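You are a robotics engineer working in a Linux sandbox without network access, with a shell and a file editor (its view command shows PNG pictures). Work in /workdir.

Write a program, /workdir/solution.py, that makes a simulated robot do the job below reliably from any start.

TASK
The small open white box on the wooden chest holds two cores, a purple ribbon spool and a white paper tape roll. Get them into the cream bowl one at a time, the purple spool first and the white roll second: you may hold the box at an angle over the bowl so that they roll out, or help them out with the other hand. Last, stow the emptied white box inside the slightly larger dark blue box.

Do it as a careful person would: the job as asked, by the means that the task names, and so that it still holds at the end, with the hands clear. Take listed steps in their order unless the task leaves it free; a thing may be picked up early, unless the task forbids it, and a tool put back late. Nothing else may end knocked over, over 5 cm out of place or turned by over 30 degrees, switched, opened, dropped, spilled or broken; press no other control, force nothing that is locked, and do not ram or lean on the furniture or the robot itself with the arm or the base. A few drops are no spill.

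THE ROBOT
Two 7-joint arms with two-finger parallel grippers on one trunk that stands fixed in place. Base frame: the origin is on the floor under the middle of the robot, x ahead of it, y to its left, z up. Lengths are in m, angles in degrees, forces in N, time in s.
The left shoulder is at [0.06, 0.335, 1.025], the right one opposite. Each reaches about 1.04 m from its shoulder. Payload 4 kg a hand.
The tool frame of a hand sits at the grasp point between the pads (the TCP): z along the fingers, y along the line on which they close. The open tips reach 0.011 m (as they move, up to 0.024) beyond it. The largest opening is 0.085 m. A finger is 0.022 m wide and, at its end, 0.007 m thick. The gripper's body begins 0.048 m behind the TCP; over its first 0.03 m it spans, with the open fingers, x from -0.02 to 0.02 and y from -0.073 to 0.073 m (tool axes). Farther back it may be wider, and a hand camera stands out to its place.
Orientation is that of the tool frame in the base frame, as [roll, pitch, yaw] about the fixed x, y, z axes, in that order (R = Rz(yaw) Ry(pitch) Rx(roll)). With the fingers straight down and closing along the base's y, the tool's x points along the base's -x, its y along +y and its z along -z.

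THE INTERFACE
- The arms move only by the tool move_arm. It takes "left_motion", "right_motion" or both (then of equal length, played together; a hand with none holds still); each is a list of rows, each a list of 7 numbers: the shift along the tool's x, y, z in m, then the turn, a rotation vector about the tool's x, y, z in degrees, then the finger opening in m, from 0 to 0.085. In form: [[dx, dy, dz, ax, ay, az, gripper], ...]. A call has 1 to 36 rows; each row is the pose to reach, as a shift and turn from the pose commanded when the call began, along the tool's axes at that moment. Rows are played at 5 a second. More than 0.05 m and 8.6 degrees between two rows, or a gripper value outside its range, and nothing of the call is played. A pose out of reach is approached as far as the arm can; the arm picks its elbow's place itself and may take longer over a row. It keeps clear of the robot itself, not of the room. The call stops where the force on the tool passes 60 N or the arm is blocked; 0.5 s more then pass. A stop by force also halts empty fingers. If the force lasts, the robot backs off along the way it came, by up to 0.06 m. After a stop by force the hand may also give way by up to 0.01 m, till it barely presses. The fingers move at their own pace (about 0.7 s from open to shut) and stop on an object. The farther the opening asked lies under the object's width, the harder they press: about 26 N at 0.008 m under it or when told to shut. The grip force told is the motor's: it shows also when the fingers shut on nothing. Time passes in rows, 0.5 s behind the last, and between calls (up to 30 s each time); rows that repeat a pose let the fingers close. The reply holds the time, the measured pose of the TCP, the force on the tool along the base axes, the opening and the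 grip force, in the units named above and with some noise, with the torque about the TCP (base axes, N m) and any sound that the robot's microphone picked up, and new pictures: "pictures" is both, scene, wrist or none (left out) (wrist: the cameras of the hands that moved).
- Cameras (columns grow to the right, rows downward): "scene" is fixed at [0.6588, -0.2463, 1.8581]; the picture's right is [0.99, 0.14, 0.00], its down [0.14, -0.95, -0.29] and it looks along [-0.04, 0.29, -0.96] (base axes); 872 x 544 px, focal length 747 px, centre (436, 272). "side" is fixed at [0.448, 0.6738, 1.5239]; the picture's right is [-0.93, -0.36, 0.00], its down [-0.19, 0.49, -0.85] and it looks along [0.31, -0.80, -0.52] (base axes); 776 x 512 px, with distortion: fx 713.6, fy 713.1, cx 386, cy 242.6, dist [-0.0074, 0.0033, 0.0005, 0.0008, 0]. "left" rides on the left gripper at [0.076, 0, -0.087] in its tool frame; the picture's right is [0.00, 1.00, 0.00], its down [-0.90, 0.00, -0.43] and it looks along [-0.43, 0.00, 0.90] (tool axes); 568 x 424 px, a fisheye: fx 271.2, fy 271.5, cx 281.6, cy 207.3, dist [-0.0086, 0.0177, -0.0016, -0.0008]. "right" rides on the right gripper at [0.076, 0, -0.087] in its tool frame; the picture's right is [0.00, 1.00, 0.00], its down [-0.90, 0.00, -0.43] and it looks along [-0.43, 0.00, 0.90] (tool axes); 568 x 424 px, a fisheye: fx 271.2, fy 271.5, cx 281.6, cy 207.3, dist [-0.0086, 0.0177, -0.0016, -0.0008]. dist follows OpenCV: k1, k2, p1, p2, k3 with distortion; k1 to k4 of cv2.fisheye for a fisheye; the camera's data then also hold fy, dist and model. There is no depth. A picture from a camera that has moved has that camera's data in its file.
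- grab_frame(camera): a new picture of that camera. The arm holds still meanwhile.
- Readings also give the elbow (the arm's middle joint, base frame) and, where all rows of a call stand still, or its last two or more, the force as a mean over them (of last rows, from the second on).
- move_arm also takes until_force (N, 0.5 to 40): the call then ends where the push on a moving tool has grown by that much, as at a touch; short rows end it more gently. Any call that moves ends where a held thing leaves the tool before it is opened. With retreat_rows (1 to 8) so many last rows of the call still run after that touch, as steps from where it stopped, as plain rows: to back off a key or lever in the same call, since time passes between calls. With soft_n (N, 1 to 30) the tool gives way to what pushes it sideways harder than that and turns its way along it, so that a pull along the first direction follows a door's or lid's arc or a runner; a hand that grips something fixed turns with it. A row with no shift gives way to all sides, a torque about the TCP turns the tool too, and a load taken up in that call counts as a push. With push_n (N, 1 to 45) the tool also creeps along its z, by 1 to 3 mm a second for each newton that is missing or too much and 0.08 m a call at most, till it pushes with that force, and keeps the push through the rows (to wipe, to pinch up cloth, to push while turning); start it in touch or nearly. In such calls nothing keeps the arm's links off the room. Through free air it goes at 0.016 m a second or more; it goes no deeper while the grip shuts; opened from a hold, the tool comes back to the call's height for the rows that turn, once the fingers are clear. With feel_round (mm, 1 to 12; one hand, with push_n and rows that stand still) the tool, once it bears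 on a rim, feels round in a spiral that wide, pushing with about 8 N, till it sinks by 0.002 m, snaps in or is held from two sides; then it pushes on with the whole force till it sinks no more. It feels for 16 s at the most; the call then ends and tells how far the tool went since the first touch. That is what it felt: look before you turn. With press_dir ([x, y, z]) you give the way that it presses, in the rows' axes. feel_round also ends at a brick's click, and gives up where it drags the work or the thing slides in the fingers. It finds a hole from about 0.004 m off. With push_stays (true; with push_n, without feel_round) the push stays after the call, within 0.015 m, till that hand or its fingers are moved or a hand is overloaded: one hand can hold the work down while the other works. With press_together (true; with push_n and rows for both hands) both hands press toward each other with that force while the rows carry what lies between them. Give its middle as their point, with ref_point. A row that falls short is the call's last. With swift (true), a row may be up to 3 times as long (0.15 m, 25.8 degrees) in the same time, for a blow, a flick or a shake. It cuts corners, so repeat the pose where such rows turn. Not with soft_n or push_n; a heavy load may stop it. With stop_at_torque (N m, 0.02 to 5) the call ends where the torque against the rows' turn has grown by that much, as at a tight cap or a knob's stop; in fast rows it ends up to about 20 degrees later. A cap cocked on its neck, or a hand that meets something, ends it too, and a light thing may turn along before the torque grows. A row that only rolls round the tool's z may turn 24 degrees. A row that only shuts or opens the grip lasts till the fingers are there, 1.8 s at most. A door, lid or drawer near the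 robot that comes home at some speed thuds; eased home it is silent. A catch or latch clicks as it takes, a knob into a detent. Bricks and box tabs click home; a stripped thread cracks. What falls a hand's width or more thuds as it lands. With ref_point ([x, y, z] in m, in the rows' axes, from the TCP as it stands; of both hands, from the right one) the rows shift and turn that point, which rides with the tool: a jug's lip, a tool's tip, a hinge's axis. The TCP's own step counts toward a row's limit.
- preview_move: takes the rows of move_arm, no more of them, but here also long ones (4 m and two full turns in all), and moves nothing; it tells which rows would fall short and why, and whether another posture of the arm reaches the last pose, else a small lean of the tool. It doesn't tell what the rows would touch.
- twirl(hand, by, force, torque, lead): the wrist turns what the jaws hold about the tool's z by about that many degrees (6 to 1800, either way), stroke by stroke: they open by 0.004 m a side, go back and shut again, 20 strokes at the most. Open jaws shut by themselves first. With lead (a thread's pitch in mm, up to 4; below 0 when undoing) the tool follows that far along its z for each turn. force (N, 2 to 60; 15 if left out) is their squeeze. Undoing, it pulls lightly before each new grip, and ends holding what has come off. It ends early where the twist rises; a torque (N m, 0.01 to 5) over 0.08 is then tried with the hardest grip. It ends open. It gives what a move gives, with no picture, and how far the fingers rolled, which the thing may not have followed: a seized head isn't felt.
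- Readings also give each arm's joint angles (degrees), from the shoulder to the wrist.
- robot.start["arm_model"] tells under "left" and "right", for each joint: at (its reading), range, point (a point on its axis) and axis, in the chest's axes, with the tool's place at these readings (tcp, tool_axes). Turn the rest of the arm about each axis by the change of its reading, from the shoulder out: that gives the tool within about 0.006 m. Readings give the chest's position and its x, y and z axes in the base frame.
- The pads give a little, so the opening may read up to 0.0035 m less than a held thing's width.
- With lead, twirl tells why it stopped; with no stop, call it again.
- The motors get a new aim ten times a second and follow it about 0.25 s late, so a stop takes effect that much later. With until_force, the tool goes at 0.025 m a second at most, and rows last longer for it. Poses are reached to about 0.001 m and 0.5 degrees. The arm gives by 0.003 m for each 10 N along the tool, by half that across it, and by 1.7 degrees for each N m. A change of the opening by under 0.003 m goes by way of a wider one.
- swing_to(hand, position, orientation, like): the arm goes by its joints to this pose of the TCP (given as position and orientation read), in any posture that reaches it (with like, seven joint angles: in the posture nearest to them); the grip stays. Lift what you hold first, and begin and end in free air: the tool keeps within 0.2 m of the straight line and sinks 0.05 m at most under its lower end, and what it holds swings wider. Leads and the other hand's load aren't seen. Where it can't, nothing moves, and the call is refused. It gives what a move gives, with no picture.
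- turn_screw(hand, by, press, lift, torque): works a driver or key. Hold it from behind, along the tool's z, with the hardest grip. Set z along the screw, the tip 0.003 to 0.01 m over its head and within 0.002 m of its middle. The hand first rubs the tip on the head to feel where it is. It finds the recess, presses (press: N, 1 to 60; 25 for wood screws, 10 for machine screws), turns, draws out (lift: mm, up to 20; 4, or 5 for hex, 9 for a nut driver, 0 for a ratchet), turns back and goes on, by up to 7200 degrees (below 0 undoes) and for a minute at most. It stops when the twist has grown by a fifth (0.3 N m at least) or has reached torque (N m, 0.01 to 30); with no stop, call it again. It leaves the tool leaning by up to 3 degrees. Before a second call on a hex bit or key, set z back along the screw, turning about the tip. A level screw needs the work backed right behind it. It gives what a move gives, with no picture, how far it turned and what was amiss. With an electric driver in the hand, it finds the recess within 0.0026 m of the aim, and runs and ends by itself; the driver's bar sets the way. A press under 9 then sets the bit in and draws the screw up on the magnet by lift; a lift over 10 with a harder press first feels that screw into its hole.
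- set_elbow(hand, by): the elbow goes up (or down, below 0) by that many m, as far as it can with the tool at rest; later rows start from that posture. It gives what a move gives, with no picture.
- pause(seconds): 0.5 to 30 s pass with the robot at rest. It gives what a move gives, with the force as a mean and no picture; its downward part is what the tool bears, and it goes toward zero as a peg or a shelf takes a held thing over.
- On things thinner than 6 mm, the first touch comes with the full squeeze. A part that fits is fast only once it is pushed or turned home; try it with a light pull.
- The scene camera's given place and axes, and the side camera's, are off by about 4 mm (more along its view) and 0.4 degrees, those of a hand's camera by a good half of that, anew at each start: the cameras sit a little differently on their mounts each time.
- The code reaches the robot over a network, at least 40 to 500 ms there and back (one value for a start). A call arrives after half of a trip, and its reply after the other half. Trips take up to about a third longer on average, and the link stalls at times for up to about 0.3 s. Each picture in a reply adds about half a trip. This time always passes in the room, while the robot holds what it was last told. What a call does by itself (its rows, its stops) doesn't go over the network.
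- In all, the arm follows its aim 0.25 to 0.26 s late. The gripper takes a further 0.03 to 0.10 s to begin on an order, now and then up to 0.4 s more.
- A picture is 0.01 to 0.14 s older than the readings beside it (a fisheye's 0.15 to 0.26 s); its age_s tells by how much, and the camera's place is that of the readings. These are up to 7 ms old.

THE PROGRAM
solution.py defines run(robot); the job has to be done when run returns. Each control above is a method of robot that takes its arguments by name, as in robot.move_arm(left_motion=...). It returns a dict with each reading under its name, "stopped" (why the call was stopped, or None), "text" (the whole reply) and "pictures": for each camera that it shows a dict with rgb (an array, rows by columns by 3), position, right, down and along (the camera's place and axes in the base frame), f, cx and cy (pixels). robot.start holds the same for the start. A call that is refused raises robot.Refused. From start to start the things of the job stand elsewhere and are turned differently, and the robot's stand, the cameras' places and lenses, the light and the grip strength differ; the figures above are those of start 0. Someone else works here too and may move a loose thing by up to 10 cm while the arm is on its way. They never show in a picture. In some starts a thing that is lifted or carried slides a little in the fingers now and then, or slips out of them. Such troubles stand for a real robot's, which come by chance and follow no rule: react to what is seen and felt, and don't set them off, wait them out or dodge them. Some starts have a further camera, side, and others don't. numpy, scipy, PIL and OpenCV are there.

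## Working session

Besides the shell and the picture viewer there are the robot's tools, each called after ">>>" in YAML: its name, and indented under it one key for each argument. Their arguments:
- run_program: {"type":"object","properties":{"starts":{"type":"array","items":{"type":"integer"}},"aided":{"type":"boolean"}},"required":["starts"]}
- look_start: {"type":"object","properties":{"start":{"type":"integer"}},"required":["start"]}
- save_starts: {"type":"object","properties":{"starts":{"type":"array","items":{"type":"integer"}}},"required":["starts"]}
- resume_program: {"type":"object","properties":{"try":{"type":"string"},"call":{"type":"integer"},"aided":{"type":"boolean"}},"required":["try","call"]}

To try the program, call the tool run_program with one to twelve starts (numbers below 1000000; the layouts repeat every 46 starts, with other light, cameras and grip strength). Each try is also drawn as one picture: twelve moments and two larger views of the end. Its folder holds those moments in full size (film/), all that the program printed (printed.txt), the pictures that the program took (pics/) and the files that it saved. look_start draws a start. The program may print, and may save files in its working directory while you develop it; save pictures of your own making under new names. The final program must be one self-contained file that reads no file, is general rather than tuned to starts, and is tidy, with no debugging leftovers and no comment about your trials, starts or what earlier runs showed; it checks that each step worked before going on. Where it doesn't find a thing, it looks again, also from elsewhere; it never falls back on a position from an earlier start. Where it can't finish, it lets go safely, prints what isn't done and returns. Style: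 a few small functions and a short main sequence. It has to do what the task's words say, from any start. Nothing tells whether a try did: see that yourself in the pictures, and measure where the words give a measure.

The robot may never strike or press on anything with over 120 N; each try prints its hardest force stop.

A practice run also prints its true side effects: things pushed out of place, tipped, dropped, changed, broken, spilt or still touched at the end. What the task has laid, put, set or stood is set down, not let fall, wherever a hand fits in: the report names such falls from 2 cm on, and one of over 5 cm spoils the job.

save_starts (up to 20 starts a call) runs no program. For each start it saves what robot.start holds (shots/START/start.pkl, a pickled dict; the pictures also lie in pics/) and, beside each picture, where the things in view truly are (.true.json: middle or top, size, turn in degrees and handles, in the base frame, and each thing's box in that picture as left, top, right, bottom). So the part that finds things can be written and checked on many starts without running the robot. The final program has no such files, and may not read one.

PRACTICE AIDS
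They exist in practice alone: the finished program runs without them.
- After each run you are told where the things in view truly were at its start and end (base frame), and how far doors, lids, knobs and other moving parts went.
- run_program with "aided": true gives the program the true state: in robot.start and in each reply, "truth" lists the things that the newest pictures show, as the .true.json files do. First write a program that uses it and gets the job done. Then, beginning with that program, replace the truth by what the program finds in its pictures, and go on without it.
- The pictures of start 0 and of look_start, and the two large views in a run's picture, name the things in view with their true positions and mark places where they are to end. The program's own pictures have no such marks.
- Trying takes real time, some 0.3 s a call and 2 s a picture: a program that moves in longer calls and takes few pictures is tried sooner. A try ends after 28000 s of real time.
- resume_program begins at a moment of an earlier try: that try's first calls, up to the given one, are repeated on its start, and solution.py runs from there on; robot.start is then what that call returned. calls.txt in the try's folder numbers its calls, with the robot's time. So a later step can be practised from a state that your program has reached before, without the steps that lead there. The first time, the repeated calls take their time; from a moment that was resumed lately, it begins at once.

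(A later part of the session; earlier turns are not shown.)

>>> run_program:
  starts: [86,132,178,82,83,84,85,87,88,89,90,91]
  aided: true

```text
start 86: the program ran to its end; ended at 210 s after 91 calls; force stops 0; side effects: none; picture: runs/029_start86/film.png
truly, at the start (base frame, m): purple ribbon spool middle [0.667, 0.127, 0.88], turned 180.0 degrees; scrap bowl middle [0.64, -0.09, 0.888], turned 180.0 degrees; white tape roll middle [0.618, 0.078, 0.872], turned 180.0 degrees; small white gift box middle [0.64, 0.1, 0.894], turned 180.0 degrees; small blue gift box middle [0.905, 0.041, 0.927], turned 111.0 degrees
truly, at the end (base frame, m): purple ribbon spool middle [0.649, -0.101, 0.88], turned -111.0 degrees; scrap bowl middle [0.63, -0.083, 0.888], turned 179.0 degrees; white tape roll middle [0.608, -0.07, 0.872], turned 108.0 degrees; small white gift box middle [0.901, 0.041, 0.916], turned -157.0 degrees; small blue gift box middle [0.913, 0.038, 0.924], turned 113.0 degrees; heat press power key middle [0.618, 0.3, 0.88], slid to -0.0 (shut 0.0, open 0.002); red wrapping cloth middle [0.705, -0.352, 0.863], its own corners [[0.544, -0.185, 0.862], [0.54, -0.49, 0.866], [0.846, -0.507, 0.864], [0.852, -0.202, 0.863]], 100% lying open; felted pressing board middle [0.703, -0.35, 0.856], turned -90.0 degrees
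truly, parts that move: heat press power key slides from 0 (shut) to 2 (open) mm: -0 at the start, -0 to -0 on the way, -0 at the end; top paper chest drawer slides from 0 (shut) to 453 (open) mm: 0 at the start, 0 to 0 on the way, 0 at the end; heat press lid turns from 0 (shut) to 55 (open) degrees: 54.9 at the start, 54.9 to 54.9 on the way, 54.9 at the end; second paper chest drawer slides from 0 (shut) to 453 (open) mm: 0 at the start, 0 to 0 on the way, 0 at the end
#91 Done.

start 132: the program ran to its end; ended at 592 s after 236 calls; force stops 0; side effects: blue box was pushed out of place; blue box was dropped, not set down; picture: runs/029_start132/film.png
truly, at the start (base frame, m): purple ribbon spool middle [0.667, 0.127, 0.88], turned 180.0 degrees; scrap bowl middle [0.64, -0.09, 0.888], turned 180.0 degrees; white tape roll middle [0.618, 0.078, 0.872], turned 180.0 degrees; small white gift box middle [0.64, 0.1, 0.894], turned 180.0 degrees; small blue gift box middle [0.905, 0.041, 0.927], turned 111.0 degrees; red wrapping cloth middle [0.705, -0.352, 0.863], its own corners [[0.544, -0.185, 0.862], [0.54, -0.49, 0.866], [0.846, -0.507, 0.864], [0.852, -0.202, 0.863]], 100% lying open; felted pressing board middle [0.703, -0.35, 0.856], turned -90.0 degrees; heat press power key middle [0.618, 0.3, 0.88], slid to -0.0 (shut 0.0, open 0.002)
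truly, at the end (base frame, m): purple ribbon spool middle [0.658, -0.111, 0.88], turned 134.0 degrees; scrap bowl middle [0.64, -0.09, 0.888], turned -180.0 degrees; white tape roll middle [0.618, -0.077, 0.872], turned 124.0 degrees; small white gift box middle [0.894, 0.051, 0.903], turned 112.0 degrees; small blue gift box middle [0.907, 0.046, 0.909], turned 22.0 degrees; heat press power key middle [0.618, 0.3, 0.88], slid to -0.0 (shut 0.0, open 0.002); red wrapping cloth middle [0.704, -0.352, 0.863], its own corners [[0.544, -0.185, 0.862], [0.54, -0.489, 0.866], [0.846, -0.507, 0.864], [0.851, -0.202, 0.863]], 100% lying open; felted pressing board middle [0.703, -0.35, 0.856], turned -90.0 degrees
truly, parts that move: heat press power key slides from 0 (shut) to 2 (open) mm: -0 at the start, -0 to -0 on the way, -0 at the end; top paper chest drawer slides from 0 (shut) to 453 (open) mm: 0 at the start, 0 to 0 on the way, 0 at the end; heat press lid turns from 0 (shut) to 55 (open) degrees: 54.9 at the start, 54.9 to 55 on the way, 55 at the end; second paper chest drawer slides from 0 (shut) to 453 (open) mm: 0 at the start, 0 to 0 on the way, 0 at the end; iron heat dial turns from 0 (shut) to 270 (open) degrees: 0 at the start, 0 to 0 on the way, 0 at the end
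#82 Trouble: the white box does not go into the blue one
#119 Trouble: the white box does not go into the blue one
#156 Trouble: the white box does not go into the blue one
#212 Trouble: the left arm did not get to its goal: stopped in row 7 (left hand): the arm was blocked; the commanded pose is now the measured one
#236 Done.

start 178: the program ran to its end; ended at 291 s after 121 calls; force stops 0; side effects: none; picture: runs/029_start178/film.png
truly, at the start (base frame, m): purple ribbon spool middle [0.667, 0.127, 0.88], turned 180.0 degrees; scrap bowl middle [0.64, -0.09, 0.888], turned -180.0 degrees; white tape roll middle [0.618, 0.078, 0.872], turned 180.0 degrees; small white gift box middle [0.64, 0.1, 0.894], turned 180.0 degrees; small blue gift box middle [0.905, 0.041, 0.927], turned 111.0 degrees
truly, at the end (base frame, m): purple ribbon spool middle [0.661, -0.105, 0.88], turned -141.0 degrees; scrap bowl middle [0.638, -0.09, 0.888], turned 180.0 degrees; white tape roll middle [0.613, -0.088, 0.872], turned -161.0 degrees; small white gift box middle [0.923, 0.038, 0.915], turned -164.0 degrees; small blue gift box middle [0.928, 0.033, 0.922], turned 108.0 degrees; heat press power key middle [0.617, 0.3, 0.88], slid to -0.0 (shut 0.0, open 0.002); red wrapping cloth middle [0.705, -0.352, 0.863], its own corners [[0.544, -0.185, 0.862], [0.54, -0.489, 0.866], [0.847, -0.506, 0.864], [0.852, -0.202, 0.863]], 100% lying open; felted pressing board middle [0.703, -0.35, 0.856], turned -90.0 degrees
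truly, parts that move: heat press power key slides from 0 (shut) to 2 (open) mm: -0 at the start, -0 to -0 on the way, -0 at the end; top paper chest drawer slides from 0 (shut) to 453 (open) mm: 0 at the start, 0 to 0 on the way, 0 at the end; heat press lid turns from 0 (shut) to 55 (open) degrees: 54.9 at the start, 54.9 to 54.9 on the way, 54.9 at the end; second paper chest drawer slides from 0 (shut) to 453 (open) mm: 0 at the start, 0 to 0 on the way, 0 at the end
#82 Trouble: the white box does not go into the blue one
#121 Done.

start 82: the program ran to its end; ended at 195 s after 84 calls; force stops 0; side effects: none; picture: runs/029_start82/film.png
truly, at the start (base frame, m): purple ribbon spool middle [0.667, 0.077, 0.88], turned 180.0 degrees; scrap bowl middle [0.64, -0.14, 0.888], turned 180.0 degrees; white tape roll middle [0.618, 0.028, 0.872], turned 180.0 degrees; small white gift box middle [0.64, 0.05, 0.894], turned 180.0 degrees; small blue gift box middle [0.87, -0.018, 0.907], turned 84.0 degrees; heat press power key middle [0.618, 0.25, 0.88], slid to -0.0 (shut 0.0, open 0.002)
truly, at the end (base frame, m): purple ribbon spool middle [0.657, -0.156, 0.88], turned -142.0 degrees; scrap bowl middle [0.637, -0.138, 0.888], turned -180.0 degrees; white tape roll middle [0.619, -0.12, 0.872], turned -149.0 degrees; small white gift box middle [0.87, -0.018, 0.905], turned 175.0 degrees; small blue gift box middle [0.876, -0.016, 0.904], turned 85.0 degrees; heat press power key middle [0.618, 0.25, 0.88], slid to -0.0 (shut 0.0, open 0.002); red wrapping cloth middle [0.705, -0.402, 0.863], its own corners [[0.544, -0.235, 0.862], [0.54, -0.54, 0.866], [0.846, -0.557, 0.864], [0.852, -0.252, 0.863]], 100% lying open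; felted pressing board middle [0.703, -0.4, 0.856], turned -90.0 degrees
truly, parts that move: heat press power key slides from 0 (shut) to 2 (open) mm: -0 at the start, -0 to -0 on the way, -0 at the end; top paper chest drawer slides from 0 (shut) to 453 (open) mm: 0 at the start, 0 to 0 on the way, 0 at the end; heat press lid turns from 0 (shut) to 55 (open) degrees: 54.9 at the start, 54.9 to 54.9 on the way, 54.9 at the end; second paper chest drawer slides from 0 (shut) to 453 (open) mm: 0 at the start, 0 to 0 on the way, 0 at the end
#84 Done.

start 83: the program ran to its end; ended at 197 s after 85 calls; force stops 0; side effects: none; picture: runs/029_start83/film.png
truly, at the start (base frame, m): purple ribbon spool middle [0.667, 0.127, 0.88], turned 180.0 degrees; scrap bowl middle [0.64, -0.09, 0.888], turned 180.0 degrees; white tape roll middle [0.618, 0.078, 0.872], turned 180.0 degrees; small white gift box middle [0.64, 0.1, 0.894], turned 180.0 degrees; small blue gift box middle [0.861, -0.02, 0.91], turned -2.0 degrees; heat press power key middle [0.618, 0.3, 0.88], slid to -0.0 (shut 0.0, open 0.002); red wrapping cloth middle [0.705, -0.352, 0.863], its own corners [[0.544, -0.185, 0.862], [0.54, -0.49, 0.866], [0.846, -0.507, 0.864], [0.852, -0.202, 0.863]], 100% lying open; felted pressing board middle [0.703, -0.35, 0.856], turned -90.0 degrees
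truly, at the end (base frame, m): purple ribbon spool middle [0.659, -0.108, 0.88], turned 108.0 degrees; scrap bowl middle [0.638, -0.089, 0.888], turned 180.0 degrees; white tape roll middle [0.618, -0.074, 0.872], turned 123.0 degrees; small white gift box middle [0.855, -0.017, 0.903], turned 178.0 degrees; small blue gift box middle [0.86, -0.021, 0.903], turned -1.0 degrees; heat press power key middle [0.618, 0.3, 0.88], slid to -0.0 (shut 0.0, open 0.002); red wrapping cloth middle [0.705, -0.352, 0.863], its own corners [[0.544, -0.185, 0.862], [0.54, -0.49, 0.866], [0.846, -0.507, 0.864], [0.852, -0.202, 0.863]], 100% lying open; felted pressing board middle [0.703, -0.35, 0.856], turned -90.0 degrees
truly, parts that move: heat press power key slides from 0 (shut) to 2 (open) mm: -0 at the start, -0 to -0 on the way, -0 at the end; top paper chest drawer slides from 0 (shut) to 453 (open) mm: 0 at the start, 0 to 0 on the way, 0 at the end; heat press lid turns from 0 (shut) to 55 (open) degrees: 54.9 at the start, 54.9 to 54.9 on the way, 54.9 at the end; second paper chest drawer slides from 0 (shut) to 453 (open) mm: 0 at the start, 0 to 0 on the way, 0 at the end; iron heat dial turns from 0 (shut) to 270 (open) degrees: 0 at the start, 0 to 0 on the way, 0 at the end
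#85 Done.

start 84: the program ran to its end; ended at 211 s after 85 calls; force stops 0; side effects: none; picture: runs/029_start84/film.png
truly, at the start (base frame, m): purple ribbon spool middle [0.667, 0.127, 0.88], turned 180.0 degrees; scrap bowl middle [0.64, -0.09, 0.888], turned 180.0 degrees; white tape roll middle [0.618, 0.078, 0.872], turned 180.0 degrees; small white gift box middle [0.64, 0.1, 0.894], turned 180.0 degrees; small blue gift box middle [0.917, -0.007, 0.909], turned -54.0 degrees
truly, at the end (base frame, m): purple ribbon spool middle [0.653, -0.106, 0.88], turned 108.0 degrees; scrap bowl middle [0.632, -0.089, 0.888], turned 179.0 degrees; white tape roll middle [0.607, -0.085, 0.872], turned 149.0 degrees; small white gift box middle [0.921, -0.007, 0.91], turned -143.0 degrees; small blue gift box middle [0.91, -0.008, 0.905], turned -53.0 degrees; heat press power key middle [0.618, 0.3, 0.88], slid to -0.0 (shut 0.0, open 0.002); red wrapping cloth middle [0.705, -0.352, 0.863], its own corners [[0.544, -0.185, 0.862], [0.54, -0.49, 0.866], [0.846, -0.507, 0.864], [0.852, -0.202, 0.863]], 100% lying open; felted pressing board middle [0.703, -0.35, 0.856], turned -90.0 degrees
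truly, parts that move: heat press power key slides from 0 (shut) to 2 (open) mm: -0 at the start, -0 to -0 on the way, -0 at the end; top paper chest drawer slides from 0 (shut) to 453 (open) mm: 0 at the start, 0 to 0 on the way, 0 at the end; heat press lid turns from 0 (shut) to 55 (open) degrees: 54.9 at the start, 54.9 to 54.9 on the way, 54.9 at the end; second paper chest drawer slides from 0 (shut) to 453 (open) mm: 0 at the start, 0 to 0 on the way, 0 at the end; iron heat dial turns from 0 (shut) to 270 (open) degrees: 0 at the start, 0 to 0 on the way, 0 at the end
#85 Done.

start 85: the program ran to its end; ended at 210 s after 84 calls; force stops 0; side effects: none; picture: runs/029_start85/film.png
truly, at the start (base frame, m): purple ribbon spool middle [0.667, 0.177, 0.88], turned 180.0 degrees; scrap bowl middle [0.64, -0.04, 0.888], turned -180.0 degrees; white tape roll middle [0.618, 0.128, 0.872], turned 180.0 degrees; small white gift box middle [0.64, 0.15, 0.894], turned 180.0 degrees; small blue gift box middle [0.875, 0.1, 0.908], turned -25.0 degrees; heat press power key middle [0.617, 0.35, 0.88], slid to -0.0 (shut 0.0, open 0.002)
truly, at the end (base frame, m): purple ribbon spool middle [0.658, -0.055, 0.88], turned -126.0 degrees; scrap bowl middle [0.636, -0.037, 0.888], turned 179.0 degrees; white tape roll middle [0.614, -0.025, 0.872], turned 165.0 degrees; small white gift box middle [0.869, 0.105, 0.911], turned 151.0 degrees; small blue gift box middle [0.873, 0.099, 0.909], turned -29.0 degrees; heat press power key middle [0.617, 0.35, 0.88], slid to -0.0 (shut 0.0, open 0.002); red wrapping cloth middle [0.705, -0.302, 0.863], its own corners [[0.544, -0.135, 0.862], [0.54, -0.439, 0.866], [0.847, -0.456,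 0.864], [0.852, -0.152, 0.863]], 100% lying open; felted pressing board middle [0.703, -0.3, 0.856], turned -90.0 degrees
truly, parts that move: heat press power key slides from 0 (shut) to 2 (open) mm: -0 at the start, -0 to -0 on the way, -0 at the end; top paper chest drawer slides from 0 (shut) to 453 (open) mm: 0 at the start, 0 to 0 on the way, 0 at the end; heat press lid turns from 0 (shut) to 55 (open) degrees: 54.9 at the start, 54.9 to 54.9 on the way, 54.9 at the end; second paper chest drawer slides from 0 (shut) to 453 (open) mm: 0 at the start, 0 to 0 on the way, 0 at the end
#84 Done.

start 87: the program ran to its end; ended at 218 s after 85 calls; force stops 0; side effects: none; picture: runs/029_start87/film.png
truly, at the start (base frame, m): purple ribbon spool middle [0.667, 0.127, 0.88], turned 180.0 degrees; scrap bowl middle [0.63, -0.073, 0.888], turned -6.0 degrees; white tape roll middle [0.618, 0.078, 0.872], turned 180.0 degrees; small white gift box middle [0.64, 0.1, 0.894], turned 180.0 degrees; small blue gift box middle [0.893, -0.038, 0.911], turned 44.0 degrees; heat press power key middle [0.618, 0.3, 0.88], slid to -0.0 (shut 0.0, open 0.002); red wrapping cloth middle [0.705, -0.352, 0.863], its own corners [[0.544, -0.185, 0.862], [0.54, -0.49, 0.866], [0.846, -0.507, 0.864], [0.852, -0.202, 0.863]], 100% lying open; felted pressing board middle [0.703, -0.35, 0.856], turned -90.0 degrees
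truly, at the end (base frame, m): purple ribbon spool middle [0.648, -0.091, 0.88], turned 109.0 degrees; scrap bowl middle [0.627, -0.071, 0.888], turned -7.0 degrees; white tape roll middle [0.607, -0.056, 0.872], turned 156.0 degrees; small white gift box middle [0.894, -0.036, 0.911], turned -127.0 degrees; small blue gift box middle [0.893, -0.037, 0.907], turned 49.0 degrees; heat press power key middle [0.618, 0.3, 0.88], slid to -0.0 (shut 0.0, open 0.002); red wrapping cloth middle [0.705, -0.352, 0.863], its own corners [[0.544, -0.185, 0.862], [0.54, -0.49, 0.866], [0.846, -0.507, 0.864], [0.852, -0.202, 0.863]], 100% lying open; felted pressing board middle [0.703, -0.35, 0.856], turned -90.0 degrees
truly, parts that move: heat press power key slides from 0 (shut) to 2 (open) mm: -0 at the start, -0 to -0 on the way, -0 at the end; top paper chest drawer slides from 0 (shut) to 453 (open) mm: 0 at the start, 0 to 0 on the way, 0 at the end; heat press lid turns from 0 (shut) to 55 (open) degrees: 54.9 at the start, 54.9 to 54.9 on the way, 54.9 at the end; second paper chest drawer slides from 0 (shut) to 453 (open) mm: 0 at the start, 0 to 0 on the way, 0 at the end; iron heat dial turns from 0 (shut) to 270 (open) degrees: 0 at the start, 0 to 0 on the way, 0 at the end
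#85 Done.

start 88: the program ran to its end; ended at 208 s after 85 calls; force stops 0; side effects: none; picture: runs/029_start88/film.png
truly, at the start (base frame, m): purple ribbon spool middle [0.667, 0.077, 0.88], turned 180.0 degrees; scrap bowl middle [0.599, -0.119, 0.888], turned -99.0 degrees; white tape roll middle [0.618, 0.028, 0.872], turned 180.0 degrees; small white gift box middle [0.64, 0.05, 0.894], turned 180.0 degrees; small blue gift box middle [0.799, -0.085, 0.903], turned -93.0 degrees; heat press power key middle [0.617, 0.25, 0.88], slid to -0.0 (shut 0.0, open 0.002)
truly, at the end (base frame, m): purple ribbon spool middle [0.618, -0.137, 0.88], turned 112.0 degrees; scrap bowl middle [0.598, -0.118, 0.888], turned -99.0 degrees; white tape roll middle [0.58, -0.101, 0.872], turned 155.0 degrees; small white gift box middle [0.796, -0.08, 0.898], turned 178.0 degrees; small blue gift box middle [0.798, -0.089, 0.903], turned -92.0 degrees; heat press power key middle [0.617, 0.25, 0.88], slid to -0.0 (shut 0.0, open 0.002); red wrapping cloth middle [0.705, -0.402, 0.863], its own corners [[0.544, -0.235, 0.862], [0.54, -0.539, 0.866], [0.847, -0.556, 0.864], [0.852, -0.252, 0.863]], 100% lying open; felted pressing board middle [0.703, -0.4, 0.856], turned -90.0 degrees
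truly, parts that move: heat press power key slides from 0 (shut) to 2 (open) mm: -0 at the start, -0 to -0 on the way, -0 at the end; top paper chest drawer slides from 0 (shut) to 453 (open) mm: 0 at the start, 0 to 0 on the way, 0 at the end; heat press lid turns from 0 (shut) to 55 (open) degrees: 54.9 at the start, 54.9 to 54.9 on the way, 54.9 at the end; second paper chest drawer slides from 0 (shut) to 453 (open) mm: 0 at the start, 0 to 0 on the way, 0 at the end; iron heat dial turns from 0 (shut) to 270 (open) degrees: 0 at the start, 0 to 0 on the way, 0 at the end
#85 Done.

start 89: the program ran to its end; ended at 210 s after 85 calls; force stops 0; side effects: none; picture: runs/029_start89/film.png
truly, at the start (base frame, m): purple ribbon spool middle [0.667, 0.127, 0.88], turned 180.0 degrees; scrap bowl middle [0.64, -0.09, 0.888], turned 180.0 degrees; white tape roll middle [0.618, 0.078, 0.872], turned 180.0 degrees; small white gift box middle [0.64, 0.1, 0.894], turned 180.0 degrees; small blue gift box middle [0.844, -0.069, 0.908], turned 8.0 degrees; heat press power key middle [0.618, 0.3, 0.88], slid to -0.0 (shut 0.0, open 0.002)
truly, at the end (base frame, m): purple ribbon spool middle [0.653, -0.102, 0.88], turned 130.0 degrees; scrap bowl middle [0.63, -0.089, 0.888], turned 179.0 degrees; white tape roll middle [0.606, -0.085, 0.872], turned 145.0 degrees; small white gift box middle [0.841, -0.065, 0.898], turned -172.0 degrees; small blue gift box middle [0.844, -0.071, 0.903], turned 12.0 degrees; heat press power key middle [0.618, 0.3, 0.88], slid to -0.0 (shut 0.0, open 0.002); red wrapping cloth middle [0.705, -0.352, 0.863], its own corners [[0.544, -0.185, 0.862], [0.54, -0.49, 0.866], [0.846, -0.507, 0.864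], [0.852, -0.202, 0.863]], 100% lying open; felted pressing board middle [0.703, -0.35, 0.856], turned -90.0 degrees
truly, parts that move: heat press power key slides from 0 (shut) to 2 (open) mm: -0 at the start, -0 to -0 on the way, -0 at the end; top paper chest drawer slides from 0 (shut) to 453 (open) mm: 0 at the start, 0 to 0 on the way, 0 at the end; heat press lid turns from 0 (shut) to 55 (open) degrees: 54.9 at the start, 54.9 to 54.9 on the way, 54.9 at the end; second paper chest drawer slides from 0 (shut) to 453 (open) mm: 0 at the start, 0 to 0 on the way, 0 at the end; iron heat dial turns from 0 (shut) to 270 (open) degrees: 0 at the start, 0 to 0 on the way, 0 at the end
#85 Done.

start 90: the program ran to its end; ended at 210 s after 85 calls; force stops 0; side effects: none; picture: runs/029_start90/film.png
truly, at the start (base frame, m): purple ribbon spool middle [0.667, 0.127, 0.88], turned 180.0 degrees; scrap bowl middle [0.64, -0.09, 0.888], turned 180.0 degrees; white tape roll middle [0.618, 0.078, 0.872], turned 180.0 degrees; small white gift box middle [0.64, 0.1, 0.894], turned 180.0 degrees; small blue gift box middle [0.912, -0.07, 0.911], turned 86.0 degrees
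truly, at the end (base frame, m): purple ribbon spool middle [0.664, -0.109, 0.88], turned 106.0 degrees; scrap bowl middle [0.641, -0.091, 0.888], turned 180.0 degrees; white tape roll middle [0.622, -0.074, 0.872], turned 158.0 degrees; small white gift box middle [0.901, -0.076, 0.911], turned 179.0 degrees; small blue gift box middle [0.907, -0.068, 0.913], turned 89.0 degrees; heat press power key middle [0.618, 0.3, 0.88], slid to -0.0 (shut 0.0, open 0.002); red wrapping cloth middle [0.705, -0.352, 0.863], its own corners [[0.544, -0.185, 0.862], [0.54, -0.49, 0.866], [0.846, -0.507, 0.864], [0.852, -0.202, 0.863]], 100% lying open; felted pressing board middle [0.703, -0.35, 0.856], turned -90.0 degrees
truly, parts that move: heat press power key slides from 0 (shut) to 2 (open) mm: -0 at the start, -0 to -0 on the way, -0 at the end; top paper chest drawer slides from 0 (shut) to 453 (open) mm: 0 at the start, 0 to 0 on the way, 0 at the end; heat press lid turns from 0 (shut) to 55 (open) degrees: 54.9 at the start, 54.9 to 54.9 on the way, 54.9 at the end; second paper chest drawer slides from 0 (shut) to 453 (open) mm: 0 at the start, 0 to 0 on the way, 0 at the end; iron heat dial turns from 0 (shut) to 270 (open) degrees: 0 at the start, 0 to 0 on the way, 0 at the end
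#85 Done.

start 91: the program ran to its end; ended at 192 s after 85 calls; force stops 0; side effects: none; picture: runs/029_start91/film.png
truly, at the start (base frame, m): purple ribbon spool middle [0.667, 0.127, 0.88], turned 180.0 degrees; scrap bowl middle [0.64, -0.09, 0.888], turned 180.0 degrees; white tape roll middle [0.618, 0.078, 0.872], turned 180.0 degrees; small white gift box middle [0.64, 0.1, 0.894], turned 180.0 degrees; small blue gift box middle [0.867, -0.042, 0.908], turned -174.0 degrees; heat press power key middle [0.618, 0.3, 0.88], slid to -0.0 (shut 0.0, open 0.002)
truly, at the end (base frame, m): purple ribbon spool middle [0.659, -0.107, 0.88], turned 109.0 degrees; scrap bowl middle [0.638, -0.089, 0.888], turned 180.0 degrees; white tape roll middle [0.619, -0.074, 0.872], turned 123.0 degrees; small white gift box middle [0.868, -0.032, 0.903], turned -175.0 degrees; small blue gift box middle [0.876, -0.037, 0.904], turned -175.0 degrees; heat press power key middle [0.618, 0.3, 0.88], slid to -0.0 (shut 0.0, open 0.002); red wrapping cloth middle [0.705, -0.352, 0.863], its own corners [[0.544, -0.185, 0.862], [0.54, -0.49, 0.866], [0.846, -0.507, 0.864], [0.852, -0.202, 0.863]], 100% lying open; felted pressing board middle [0.703, -0.35, 0.856], turned -90.0 degrees
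truly, parts that move: heat press power key slides from 0 (shut) to 2 (open) mm: -0 at the start, -0 to -0 on the way, -0 at the end; top paper chest drawer slides from 0 (shut) to 453 (open) mm: 0 at the start, 0 to 0 on the way, 0 at the end; heat press lid turns from 0 (shut) to 55 (open) degrees: 54.9 at the start, 54.9 to 54.9 on the way, 54.9 at the end; second paper chest drawer slides from 0 (shut) to 453 (open) mm: 0 at the start, 0 to 0 on the way, 0 at the end; iron heat dial turns from 0 (shut) to 270 (open) degrees: 0 at the start, 0 to 0 on the way, 0 at the end
#85 Done.
```

```bash
cd /workdir; sed -n '/^stow/,$p' runs/029_start132/log.txt | sed 's/stopped in row \([0-9]*\).*/STOP row \1/' | cut -c1-170 | head -75
```

```text
stow left 1 28 [ 0.     0.057 -0.027] 0.032 -0.0051 17 37
mv#54 t150.8 l [0.847 0.098 1.081] e[1 1 1] 0.1 F[0.4, -0.1, -0.7] o0.0851 g0.1 j4:31 
mv#56 t152.9 l [0.827 0.045 1.079] e[-1  1 -1] 0.2 F[-0.7, 0.5, 0.3] o0.0851 g0.0 j4:33 
  fit#57 find/recognise blue box v0.62 [0.906 0.04  0.921] tilt 18.2 yaw 20 err [ 1 -1 -6] tilt* 23 yawerr -0.7
  fit#57 find/recognise blue box v0.74 [0.908 0.039 0.923] tilt 23.0 yaw 21 err [ 3 -2 -4] tilt* 23 yawerr 0.0
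stow left 1 28 [ 0.     0.057 -0.027] 0.032 -0.0051 17 37
mv#58 t159.8 l [0.611 0.155 1.011] e[-1  0  0] 0.3 F[1.1, -0.9, -0.1] o0.0241 g0.1 j4:93 
  fit#59 pick/confirm white box v0.64 [0.643 0.099 0.894] tilt 0.0 yaw 0 err [ 3 -1 -1] tilt* 0 yawerr 0.5
  fit#59 pick/confirm white box v0.64 [0.643 0.099 0.894] tilt 0.0 yaw 0 err [ 3 -1 -1] tilt* 0 yawerr 0.5
mv#60 t165.4 l [0.631 0.154 0.93 ] e[-1 -2 -1] 0.0 F[0.4, 0.1, -0.7] o0.0241 g0.1 j4:97 4
mv#61 t167.2 l [0.632 0.154 0.93 ] e[ 0 -1  0] 0.0 F[-0.6, 1.0, -0.7] o0.0028 g38.5 j4:97 
    truth#62 small white gift box [0.641, 0.099, 1.026] -179.0 0
mv#62 t169.4 l [0.632 0.156 1.063] e[0 1 1] 0.0 F[-1.1, -0.5, -0.7] o0.0028 g39.7 j4:83 
    truth#63 small white gift box [0.864, 0.003, 1.056] -159.0 23
mv#63 t172.2 l [0.832 0.063 1.067] e[ 1  0 -2] 0.3 F[0.2, -0.6, 0.1] o0.0028 g39.0 j4:36 
  fit#64 measure_load/confirm white box v0.63 [0.869 0.    1.051] tilt 23.7 yaw 21 err [ 5 -3 -5] tilt* 23 yawerr 0.2
  fit#64 measure_load/confirm white box v0.63 [0.869 0.    1.051] tilt 23.8 yaw 21 err [ 5 -3 -5] tilt* 23 yawerr 0.1
  fit#64 stow/confirm blue box v0.67 [0.91  0.04  0.923] tilt 23.0 yaw 21 err [ 5 -1 -4] tilt* 23 yawerr -0.0
  fit#64 stow/confirm blue box v0.67 [0.91  0.04  0.923] tilt 23.0 yaw 21 err [ 5 -1 -4] tilt* 23 yawerr -0.0
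    truth#65 small white gift box [0.886, 0.087, 1.035] -159.0 22
mv#65 t176.6 l [0.854 0.147 1.047] e[ 0 -1  0] 0.4 F[0.6, -0.7, -0.8] o0.0028 g39.7 j4:41 
  fit#66 measure_load/confirm white box v0.67 [0.891 0.084 1.032] tilt 22.7 yaw 20 err [ 5 -3 -3] tilt* 22 yawerr -0.6
  fit#66 measure_load/confirm white box v0.66 [0.891 0.084 1.032] tilt 22.8 yaw 21 err [ 5 -3 -3] tilt* 22 yawerr -0.5
mv#67 t179.5 l [0.853 0.146 1.045] e[ 0 -1  0] 0.2 F[0.5, -0.3, -0.5] o0.0028 g39.0 j4:44 
    truth#68 small white gift box [0.896, 0.064, 0.997] -159.0 24
    truth#68 small blue gift box [0.91, 0.033, 0.921] 110.0 15
mv#68 t182.6 l [0.863 0.124 1.007] e[-12  30  62] 10.8 F[-0.7, 0.5, 0.7] o0.0028 g39.4 j4:46 3 STOP row 3
short [-0.012  0.029  0.061]
    truth#69 small white gift box [0.897, 0.065, 1.05] -159.0 22
    truth#69 small blue gift box [0.91, 0.039, 0.926] 113.0 22
mv#69 t184.2 l [0.864 0.124 1.062] e[1 1 0] 0.9 F[0.2, 0.1, 0.7] o0.0028 g39.5 j4:34 
    truth#70 small white gift box [0.861, 0.011, 1.059] -158.0 22
mv#70 t186.0 l [0.828 0.07  1.072] e[-1  2  0] 0.8 F[0.8, -0.3, -0.2] o0.0028 g39.7 j4:38 
  fit#71 measure_load/confirm white box v0.63 [0.866 0.008 1.054] tilt 22.5 yaw 22 err [ 5 -3 -5] tilt* 22 yawerr -0.2
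  fit#71 measure_load/confirm white box v0.63 [0.866 0.008 1.055] tilt 22.7 yaw 22 err [ 5 -3 -4] tilt* 22 yawerr -0.1
  fit#71 stow/confirm blue box v0.67 [0.915 0.038 0.923] tilt 23.0 yaw 24 err [ 5  0 -3] tilt* 22 yawerr 0.6
  fit#71 stow/confirm blue box v0.67 [0.915 0.038 0.923] tilt 23.0 yaw 24 err [ 5  0 -3] tilt* 22 yawerr 0.6
    truth#72 small white gift box [0.888, 0.084, 1.034] -156.0 22
mv#72 t190.4 l [0.854 0.142 1.046] e[-1  0  0] 0.4 F[-0.8, 0.2, -0.3] o0.0028 g39.1 j4:40 
  fit#73 measure_load/confirm white box v0.65 [0.891 0.085 1.032] tilt 22.2 yaw 23 err [ 3  0 -2] tilt* 22 yawerr -0.8
  fit#73 measure_load/confirm white box v0.65 [0.891 0.085 1.031] tilt 22.2 yaw 23 err [ 3  0 -3] tilt* 22 yawerr -0.8
    truth#74 small white gift box [0.89, 0.081, 1.032] -156.0 22
mv#74 t193.1 l [0.855 0.139 1.044] e[0 0 0] 0.6 F[0.0, 0.5, 0.0] o0.0028 g39.3 j4:41 
    truth#75 small white gift box [0.908, 0.044, 0.959] -156.0 19
    truth#75 small blue gift box [0.916, 0.034, 0.92] 112.0 15
mv#75 t197.5 l [0.873 0.101 0.975] e[-6 13 32] 5.7 F[0.3, 0.6, 1.0] o0.0028 g39.3 j4:35 3 STOP row 6
short [-0.006  0.011  0.026]
    truth#76 small white gift box [0.908, 0.043, 1.05] -156.0 21
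    truth#76 small blue gift box [0.92, 0.034, 0.927] 109.0 22
mv#76 t199.3 l [0.872 0.1   1.062] e[-1 -1  1] 0.3 F[-0.3, 0.9, -0.6] o0.0028 g39.5 j4:28 
    truth#77 small white gift box [0.87, 0.002, 1.059] -156.0 23
mv#77 t200.9 l [0.835 0.06  1.07 ] e[0 0 0] 0.3 F[-0.1, 0.5, -0.9] o0.0028 g39.8 j4:35 
  fit#78 measure_load/confirm white box v0.62 [ 8.760e-01 -1.000e-03  1.054e+00] tilt 23.7 yaw 24 err [ 6 -3 -5] tilt* 23 yawerr 0.4
  fit#78 measure_load/confirm white box v0.62 [ 8.760e-01 -1.000e-03  1.055e+00] tilt 23.7 yaw 24 err [ 6 -3 -4] tilt* 23 yawerr 0.3
  fit#78 stow/confirm blue box v0.64 [0.925 0.034 0.923] tilt 23.0 yaw 19 err [ 5  0 -4] tilt* 22 yawerr 0.4
  fit#78 stow/confirm blue box v0.64 [0.925 0.034 0.923] tilt 23.0 yaw 19 err [ 5  0 -4] tilt* 22 yawerr 0.4
    truth#79 small white gift box [0.901, 0.082, 1.034] -161.0 22
mv#79 t205.6 l [0.872 0.143 1.046] e[ 0  0 -1] 0.2 F[-0.2, -0.7, 0.1] o0.0028 g39.4 j4:33 
  fit#80 measure_load/confirm white box v0.66 [0.906 0.079 1.03 ] tilt 23.0 yaw 19 err [ 5 -3 -4] tilt* 22 yawerr 0.2
  fit#80 measure_load/confirm white box v0.66 [0.906 0.079 1.031] tilt 22.9 yaw 19 err [ 5 -3 -3] tilt* 22 yawerr 0.3
mv#81 t208.5 l [0.871 0.143 1.046] e[-1  0  0] 0.4 F[-0.1, -0.1, -1.1] o0.0028 g39.2 j4:34 
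    truth#82 small white gift box [0.916, 0.043, 0.957] -161.0 18
    truth#82 small blue gift box [0.922, 0.031, 0.921] 108.0 17
mv#82 t213.1 l [0.886 0.103 0.974] e[-3 12 31] 4.4 F[-0.5, 0.6, 1.2] o0.0028 g39.3 j4:32 3 STOP row 6
short [-0.006  0.01   0.023]
Trouble: the white box does not go into the blue one
    truth#83 small white gift box [0.64, 0.098, 1.066] -180.0 0
    truth#83 small blue gift box [0.932, 0.032, 0.927] 105.0 22
mv#83 t217.2 l [0.632 0.156 1.102] e[0 1 0] 0.4 F[0.2, 0.4, -0.8] o0.0028 g39.1 j4:77 
    truth#84 small white gift box [0.641, 0.098, 0.894] -179.0 0
mv#84 t225.2 l [0.632 0.156 0.93 ] e[0 0 0] 0.0 F[-0.3, 0.4, 0.5] o0.0028 g39.5 j4:97 3
mv#85 t226.6 l [0.632 0.156 0.931] e[0 0 0] 0.1 F[0.1, 0.2, 0.4] o0.0065 g0.1 j4:97 
mv#86 t228.8 l [0.633 0.156 1.016] e[1 0 1] 0.1 F[-0.2, 0.0, 0.5] o0.0065 g0.1 j4:88 
mv#87 t230.9 l [0.634 0.131 1.03 ] e[0 1 0] 0.1 F[0.0, -0.1, -0.4] o0.0847 g0.0 j4:76 
mv#89 t233.0 l [0.613 0.08  1.03 ] e[0 0 0] 0.1 F[-0.9, 0.0, -0.5] o0.0847 g0.2 j4:76 
```

```bash
cd /workdir && for s in 86 132 178; do echo == $s; grep -h "^stow\|^short\|^slide\|^within\|^back\|^Trouble" runs/029_start$s/log.txt | cut -c1-110 | uniq; done
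```

```text
== 86
stow left 1 28 [ 0.     0.057 -0.027] 0.032 -0.0051 17 35
stow left 1 28 [ 0.     0.057 -0.027] 0.032 -0.0051 17 37
short [-0.009  0.028  0.06 ]
short [-0.005  0.004  0.01 ]
within [-0.007  0.01  -0.004] 2.0
within [-0.007  0.009 -0.012] 5.6
back [-0.002 -0.     0.   ] -2.0
== 132
stow left 1 28 [ 0.     0.057 -0.027] 0.032 -0.0051 17 37
short [-0.012  0.029  0.061]
short [-0.006  0.011  0.026]
short [-0.006  0.01   0.023]
Trouble: the white box does not go into the blue one
stow left 1 31 [-0.005  0.057 -0.026] 0.032 -0.0051 18 35
stow left 1 37 [ 0.     0.057 -0.025] 0.032 -0.0051 18 31
short [-0.004  0.009  0.023]
short [-0.004  0.01   0.025]
short [-0.004  0.011  0.023]
Trouble: the white box does not go into the blue one
stow left 1 37 [-0.005  0.057 -0.025] 0.032 -0.0051 18 27
stow left 1 40 [ 0.     0.057 -0.025] 0.032 -0.0051 18 25
short [-0.002  0.009  0.029]
short [-0.003  0.009  0.03 ]
short [-0.005  0.024  0.062]
Trouble: the white box does not go into the blue one
stow left 1 43 [ 0.005  0.057 -0.024] 0.032 -0.0051 18 22
stow left 1 46 [ 0.005  0.057 -0.024] 0.032 -0.0051 18 21
short [ 0.001 -0.001 -0.006]
stow left 1 49 [ 0.01   0.057 -0.024] 0.032 -0.0051 -30 21
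stow left 1 49 [ 0.01   0.057 -0.024] 0.032 -0.0051 -30 -27
Trouble: the left arm did not get to its goal: stopped in row 7 (left hand): the arm was blocked; the commande
within [ 0.003  0.003 -0.023] 7.4
within [-0.003  0.006 -0.016] 6.7
back [ 0.003 -0.079  0.   ] -33.0
slide left 58 [ 0.015 -0.07  -0.023] 12.7
within [-0.01   0.009 -0.012] 1.1
back [ 0.    -0.003  0.   ] -1.0
== 178
stow left 1 31 [ 0.     0.057 -0.026] 0.032 -0.0051 17 36
stow left 1 28 [-0.005  0.057 -0.027] 0.032 -0.0051 17 37
short [-0.01   0.027  0.058]
short [-0.005  0.009  0.02 ]
short [-0.006  0.009  0.022]
Trouble: the white box does not go into the blue one
stow left 1 31 [ 0.     0.057 -0.026] 0.032 -0.0051 17 41
stow left 1 34 [ 0.     0.057 -0.026] 0.032 -0.0051 17 35
short [-0.003  0.007  0.017]
within [-0.002  0.006 -0.005] 7.5
within [-0.003  0.006 -0.011] 0.9
back [-0.023  0.011  0.   ] 3.0
```

```bash
cd /workdir && sed -n '/^mv#17[5-9]/,$p' runs/029_start132/log.txt | sed 's/stopped in row \([0-9]*\).*/STOP row \1/' | grep -v "measure_load" | cut -c1-140 | uniq | head -64; ls runs/029_start132/pics | grep -c side; ls runs/029_start178/pics | grep -c side;  ls runs/029_start86/pics | grep -c side
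```

```text
mv#176 t444.8 l [0.934 0.117 1.052] e[ 1 -1 -1] 0.1 F[-0.1, 0.9, -0.5] o0.0024 g39.2 j4:26 
mv#178 t447.6 l [0.934 0.119 1.053] e[ 1 -1  0] 0.4 F[0.1, -0.8, -0.4] o0.0024 g39.1 j4:26 
    truth#179 small white gift box [0.95, 0.028, 0.922] -174.0 2
    truth#179 small blue gift box [0.957, 0.027, 0.913] 94.0 9
mv#179 t453.2 l [0.938 0.085 0.951] e[0 1 6] 0.8 F[0.7, 2.1, 1.2] o0.0024 g38.6 j4:26 3 STOP row 10
short [ 0.001 -0.001 -0.006]
mv#181 t455.1 l [0.939 0.085 0.951] e[0 0 0] 0.1 F[-0.4, 0.7, 0.2] o0.0064 g0.4 j4:25 
    truth#182 small white gift box [0.954, 0.037, 0.983] -170.0 4
    truth#182 small blue gift box [0.961, 0.038, 0.975] 96.0 7
mv#182 t457.3 l [0.938 0.092 1.015] e[0 0 0] 0.5 F[1.1, -0.7, -1.8] o0.006 g0.1 j4:26 
    truth#183 small white gift box [0.889, 0.064, 1.039] 164.0 8
    truth#183 small blue gift box [0.899, 0.06, 1.036] 74.0 9
mv#183 t459.4 l [0.892 0.079 1.068] e[-2 -4 -3] 0.4 F[1.0, -5.3, -4.1] o0.0841 g0.1 j4:34 
    truth#185 small white gift box [0.87, 0.023, 1.025] 159.0 24
    truth#185 small blue gift box [0.88, 0.023, 1.019] 70.0 11
mv#185 t461.6 l [0.874 0.028 1.072] e[-1  1  1] 0.4 F[0.3, 0.1, -2.9] o0.0847 g0.1 j4:33 
  fit#186 find/recognise white box v0.25 [0.878 0.035 0.894] tilt 0.0 yaw -20 err [   7   12 -131] tilt* 24 yawerr 1.1
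  fit#186 find/recognise white box v0.36 [ 0.957 -0.036  0.96 ] tilt 47.7 yaw 40 err [ 86 -59 -65] tilt* 24 yawerr -28.9
    truth#187 small white gift box [0.91, 0.128, 0.904] 139.0 5
    truth#187 small blue gift box [0.909, 0.122, 0.909] 53.0 5
mv#187 t469.7 l [0.382 0.305 1.15 ] e[2 3 0] 0.5 F[-0.8, 0.2, 0.4] o0.0854 g0.0 j4:103 
  fit#188 search/recognise white box v0.59 [0.906 0.127 0.894] tilt 0.0 yaw -40 err [ -4  -1 -11] tilt* 5 yawerr 1.1
  fit#188 search/recognise white box v0.74 [0.909 0.122 0.929] tilt 8.2 yaw -41 err [-1 -6 25] tilt* 5 yawerr -0.1
mv#189 t477.2 l [0.86  0.163 1.081] e[1 1 0] 0.4 F[-0.1, 0.2, 0.4] o0.0848 g0.0 j4:26 
mv#191 t479.3 l [0.846 0.107 1.082] e[0 0 0] 0.1 F[1.0, -0.1, 0.3] o0.0854 g0.0 j4:26 
  fit#192 find/recognise white box v0.49 [0.915 0.125 0.894] tilt 0.0 yaw 49 err [  5  -3 -11] tilt* 5 yawerr 0.5
  fit#192 find/recognise white box v0.70 [0.913 0.125 0.904] tilt 5.3 yaw -40 err [ 3 -3  0] tilt* 5 yawerr 0.5
stow left 1 49 [ 0.01   0.057 -0.024] 0.032 -0.0051 -30 21
mv#193 t484.8 l [0.889 0.089 1.072] e[0 1 1] 0.2 F[-0.7, -0.4, -0.6] o0.0854 g0.1 j4:35 
mv#195 t486.9 l [0.871 0.033 1.072] e[0 0 1] 0.2 F[0.1, 0.8, -0.8] o0.0854 g0.0 j4:35 
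  fit#196 find/recognise blue box v0.40 [0.904 0.121 0.917] tilt 7.6 yaw -39 err [-5 -1  8] tilt* 5 yawerr -1.9
  fit#196 find/recognise blue box v0.41 [0.897 0.145 0.948] tilt 39.1 yaw -39 err [-12  23  39] tilt* 5 yawerr -1.8
mv#197 t492.4 l [0.861 0.161 1.08 ] e[-1 -1  0] 0.2 F[0.1, 0.4, 0.5] o0.0854 g0.0 j4:33 
mv#199 t494.6 l [0.848 0.108 1.08 ] e[0 0 0] 0.2 F[-0.6, -0.8, 0.0] o0.0854 g0.0 j4:33 
  fit#200 find/recognise blue box v0.33 [0.907 0.12  0.908] tilt 5.2 yaw -37 err [-2 -2 -1] tilt* 5 yawerr 0.3
  fit#200 find/recognise blue box v0.33 [0.805 0.007 0.938] tilt 23.0 yaw -25 err [-104 -115   29] tilt* 5 yawerr 11.9
mv#201 t502.5 l [0.38  0.302 1.15 ] e[1 1 0] 0.3 F[-0.5, -0.7, -0.1] o0.0854 g0.1 j4:103 
  fit#202 search/recognise blue box v0.39 [0.887 0.098 0.914] tilt 16.5 yaw -37 err [-22 -24   5] tilt* 5 yawerr 0.1
  fit#202 search/recognise blue box v0.40 [0.921 0.094 0.933] tilt 30.6 yaw -39 err [ 12 -28  24] tilt* 5 yawerr -2.5
mv#203 t510.1 l [0.854 0.15  1.082] e[0 1 0] 0.4 F[0.3, -0.4, -0.2] o0.0854 g0.1 j4:27 
mv#205 t512.2 l [0.839 0.093 1.082] e[0 1 0] 0.2 F[-0.1, -0.1, 0.6] o0.0854 g0.1 j4:28 
  fit#206 find/recognise blue box v0.30 [0.808 0.013 0.934] tilt 16.3 yaw -20 err [-101 -109   25] tilt* 5 yawerr 17.0
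  fit#206 find/recognise blue box v0.34 [0.803 0.011 0.95 ] tilt 22.0 yaw -20 err [-106 -111   41] tilt* 5 yawerr 17.1
  fit#207 search/recognise blue box v0.53 [0.925 0.148 0.935] tilt 10.3 yaw -37 err [16 26 26] tilt* 5 yawerr -0.2
  fit#207 search/recognise blue box v0.53 [0.925 0.146 0.931] tilt 11.0 yaw -37 err [16 24 22] tilt* 5 yawerr 0.0
mv#208 t520.2 l [0.868 0.198 1.079] e[ 0  1 -1] 0.3 F[-0.3, 0.0, 0.2] o0.0854 g0.1 j4:32 
mv#210 t522.4 l [0.856 0.137 1.08 ] e[1 0 0] 0.4 F[0.4, -0.7, -0.1] o0.0854 g0.1 j4:33 
  fit#211 find/recognise blue box v0.37 [0.909 0.12  0.908] tilt 3.8 yaw -37 err [ 0 -2 -1] tilt* 5 yawerr 0.1
  fit#211 find/recognise blue box v0.35 [0.905 0.12  0.908] tilt 6.8 yaw -37 err [-4 -2 -1] tilt* 5 yawerr 0.2
stow left 1 49 [ 0.01   0.057 -0.024] 0.032 -0.0051 -30 -27
mv#212 t528.1 l [0.894 0.176 1.037] e[-17 -26  18] 10.3 F[0.6, 0.4, 0.7] o0.0234 g0.1 j4:48  the left forearm leant on something, up to 18 N
Trouble: the left arm did not get to its goal: STOP row 7
mv#213 t530.4 l [0.86  0.172 1.081] e[-1  0  1] 0.4 F[-0.1, 0.1, -0.6] o0.0854 g0.1 j4:35  the left forearm leant on something, up to 9 N st
mv#215 t532.5 l [0.847 0.114 1.08 ] e[ 0 -1  0] 0.3 F[-0.2, 0.8, 0.5] o0.0854 g0.1 j4:34  stops so far: 1
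  fit#216 find/recognise white box v0.50 [0.914 0.122 0.894] tilt 0.0 yaw -42 err [  4  -6 -11] tilt* 5 yawerr -0.5
  fit#216 find/recognise white box v0.56 [0.907 0.13  0.913] tilt 6.4 yaw -39 err [-3  2  9] tilt* 5 yawerr 2.0
  fit#216 is_stowed/recognise blue box v0.63 [0.91  0.117 0.907] tilt 7.4 yaw -37 err [ 1 -5 -2] tilt* 5 yawerr -0.0
within [ 0.003  0.003 -0.023] 7.4
mv#217 t538.2 l [0.865 0.161 1.08 ] e[1 0 0] 0.2 F[-0.6, 0.7, -0.5] o0.0854 g0.1 j4:30  stops so far: 1
mv#219 t540.2 l [0.85  0.104 1.08 ] e[-1 -1  1] 0.2 F[0.5, 0.3, 0.1] o0.0854 g0.0 j4:31  stops so far: 1
  fit#220 find/recognise white box v0.48 [0.914 0.123 0.894] tilt 0.0 yaw -40 err [  4  -5 -11] tilt* 5 yawerr 0.8
  fit#220 find/recognise white box v0.65 [0.913 0.126 0.902] tilt 4.2 yaw -41 err [ 3 -2 -2] tilt* 5 yawerr 0.3
  fit#220 is_stowed/recognise blue box v0.64 [0.907 0.119 0.909] tilt 3.8 yaw -37 err [-2 -3  0] tilt* 5 yawerr 0.2
within [-0.003  0.006 -0.016] 6.7
4
2
2
```

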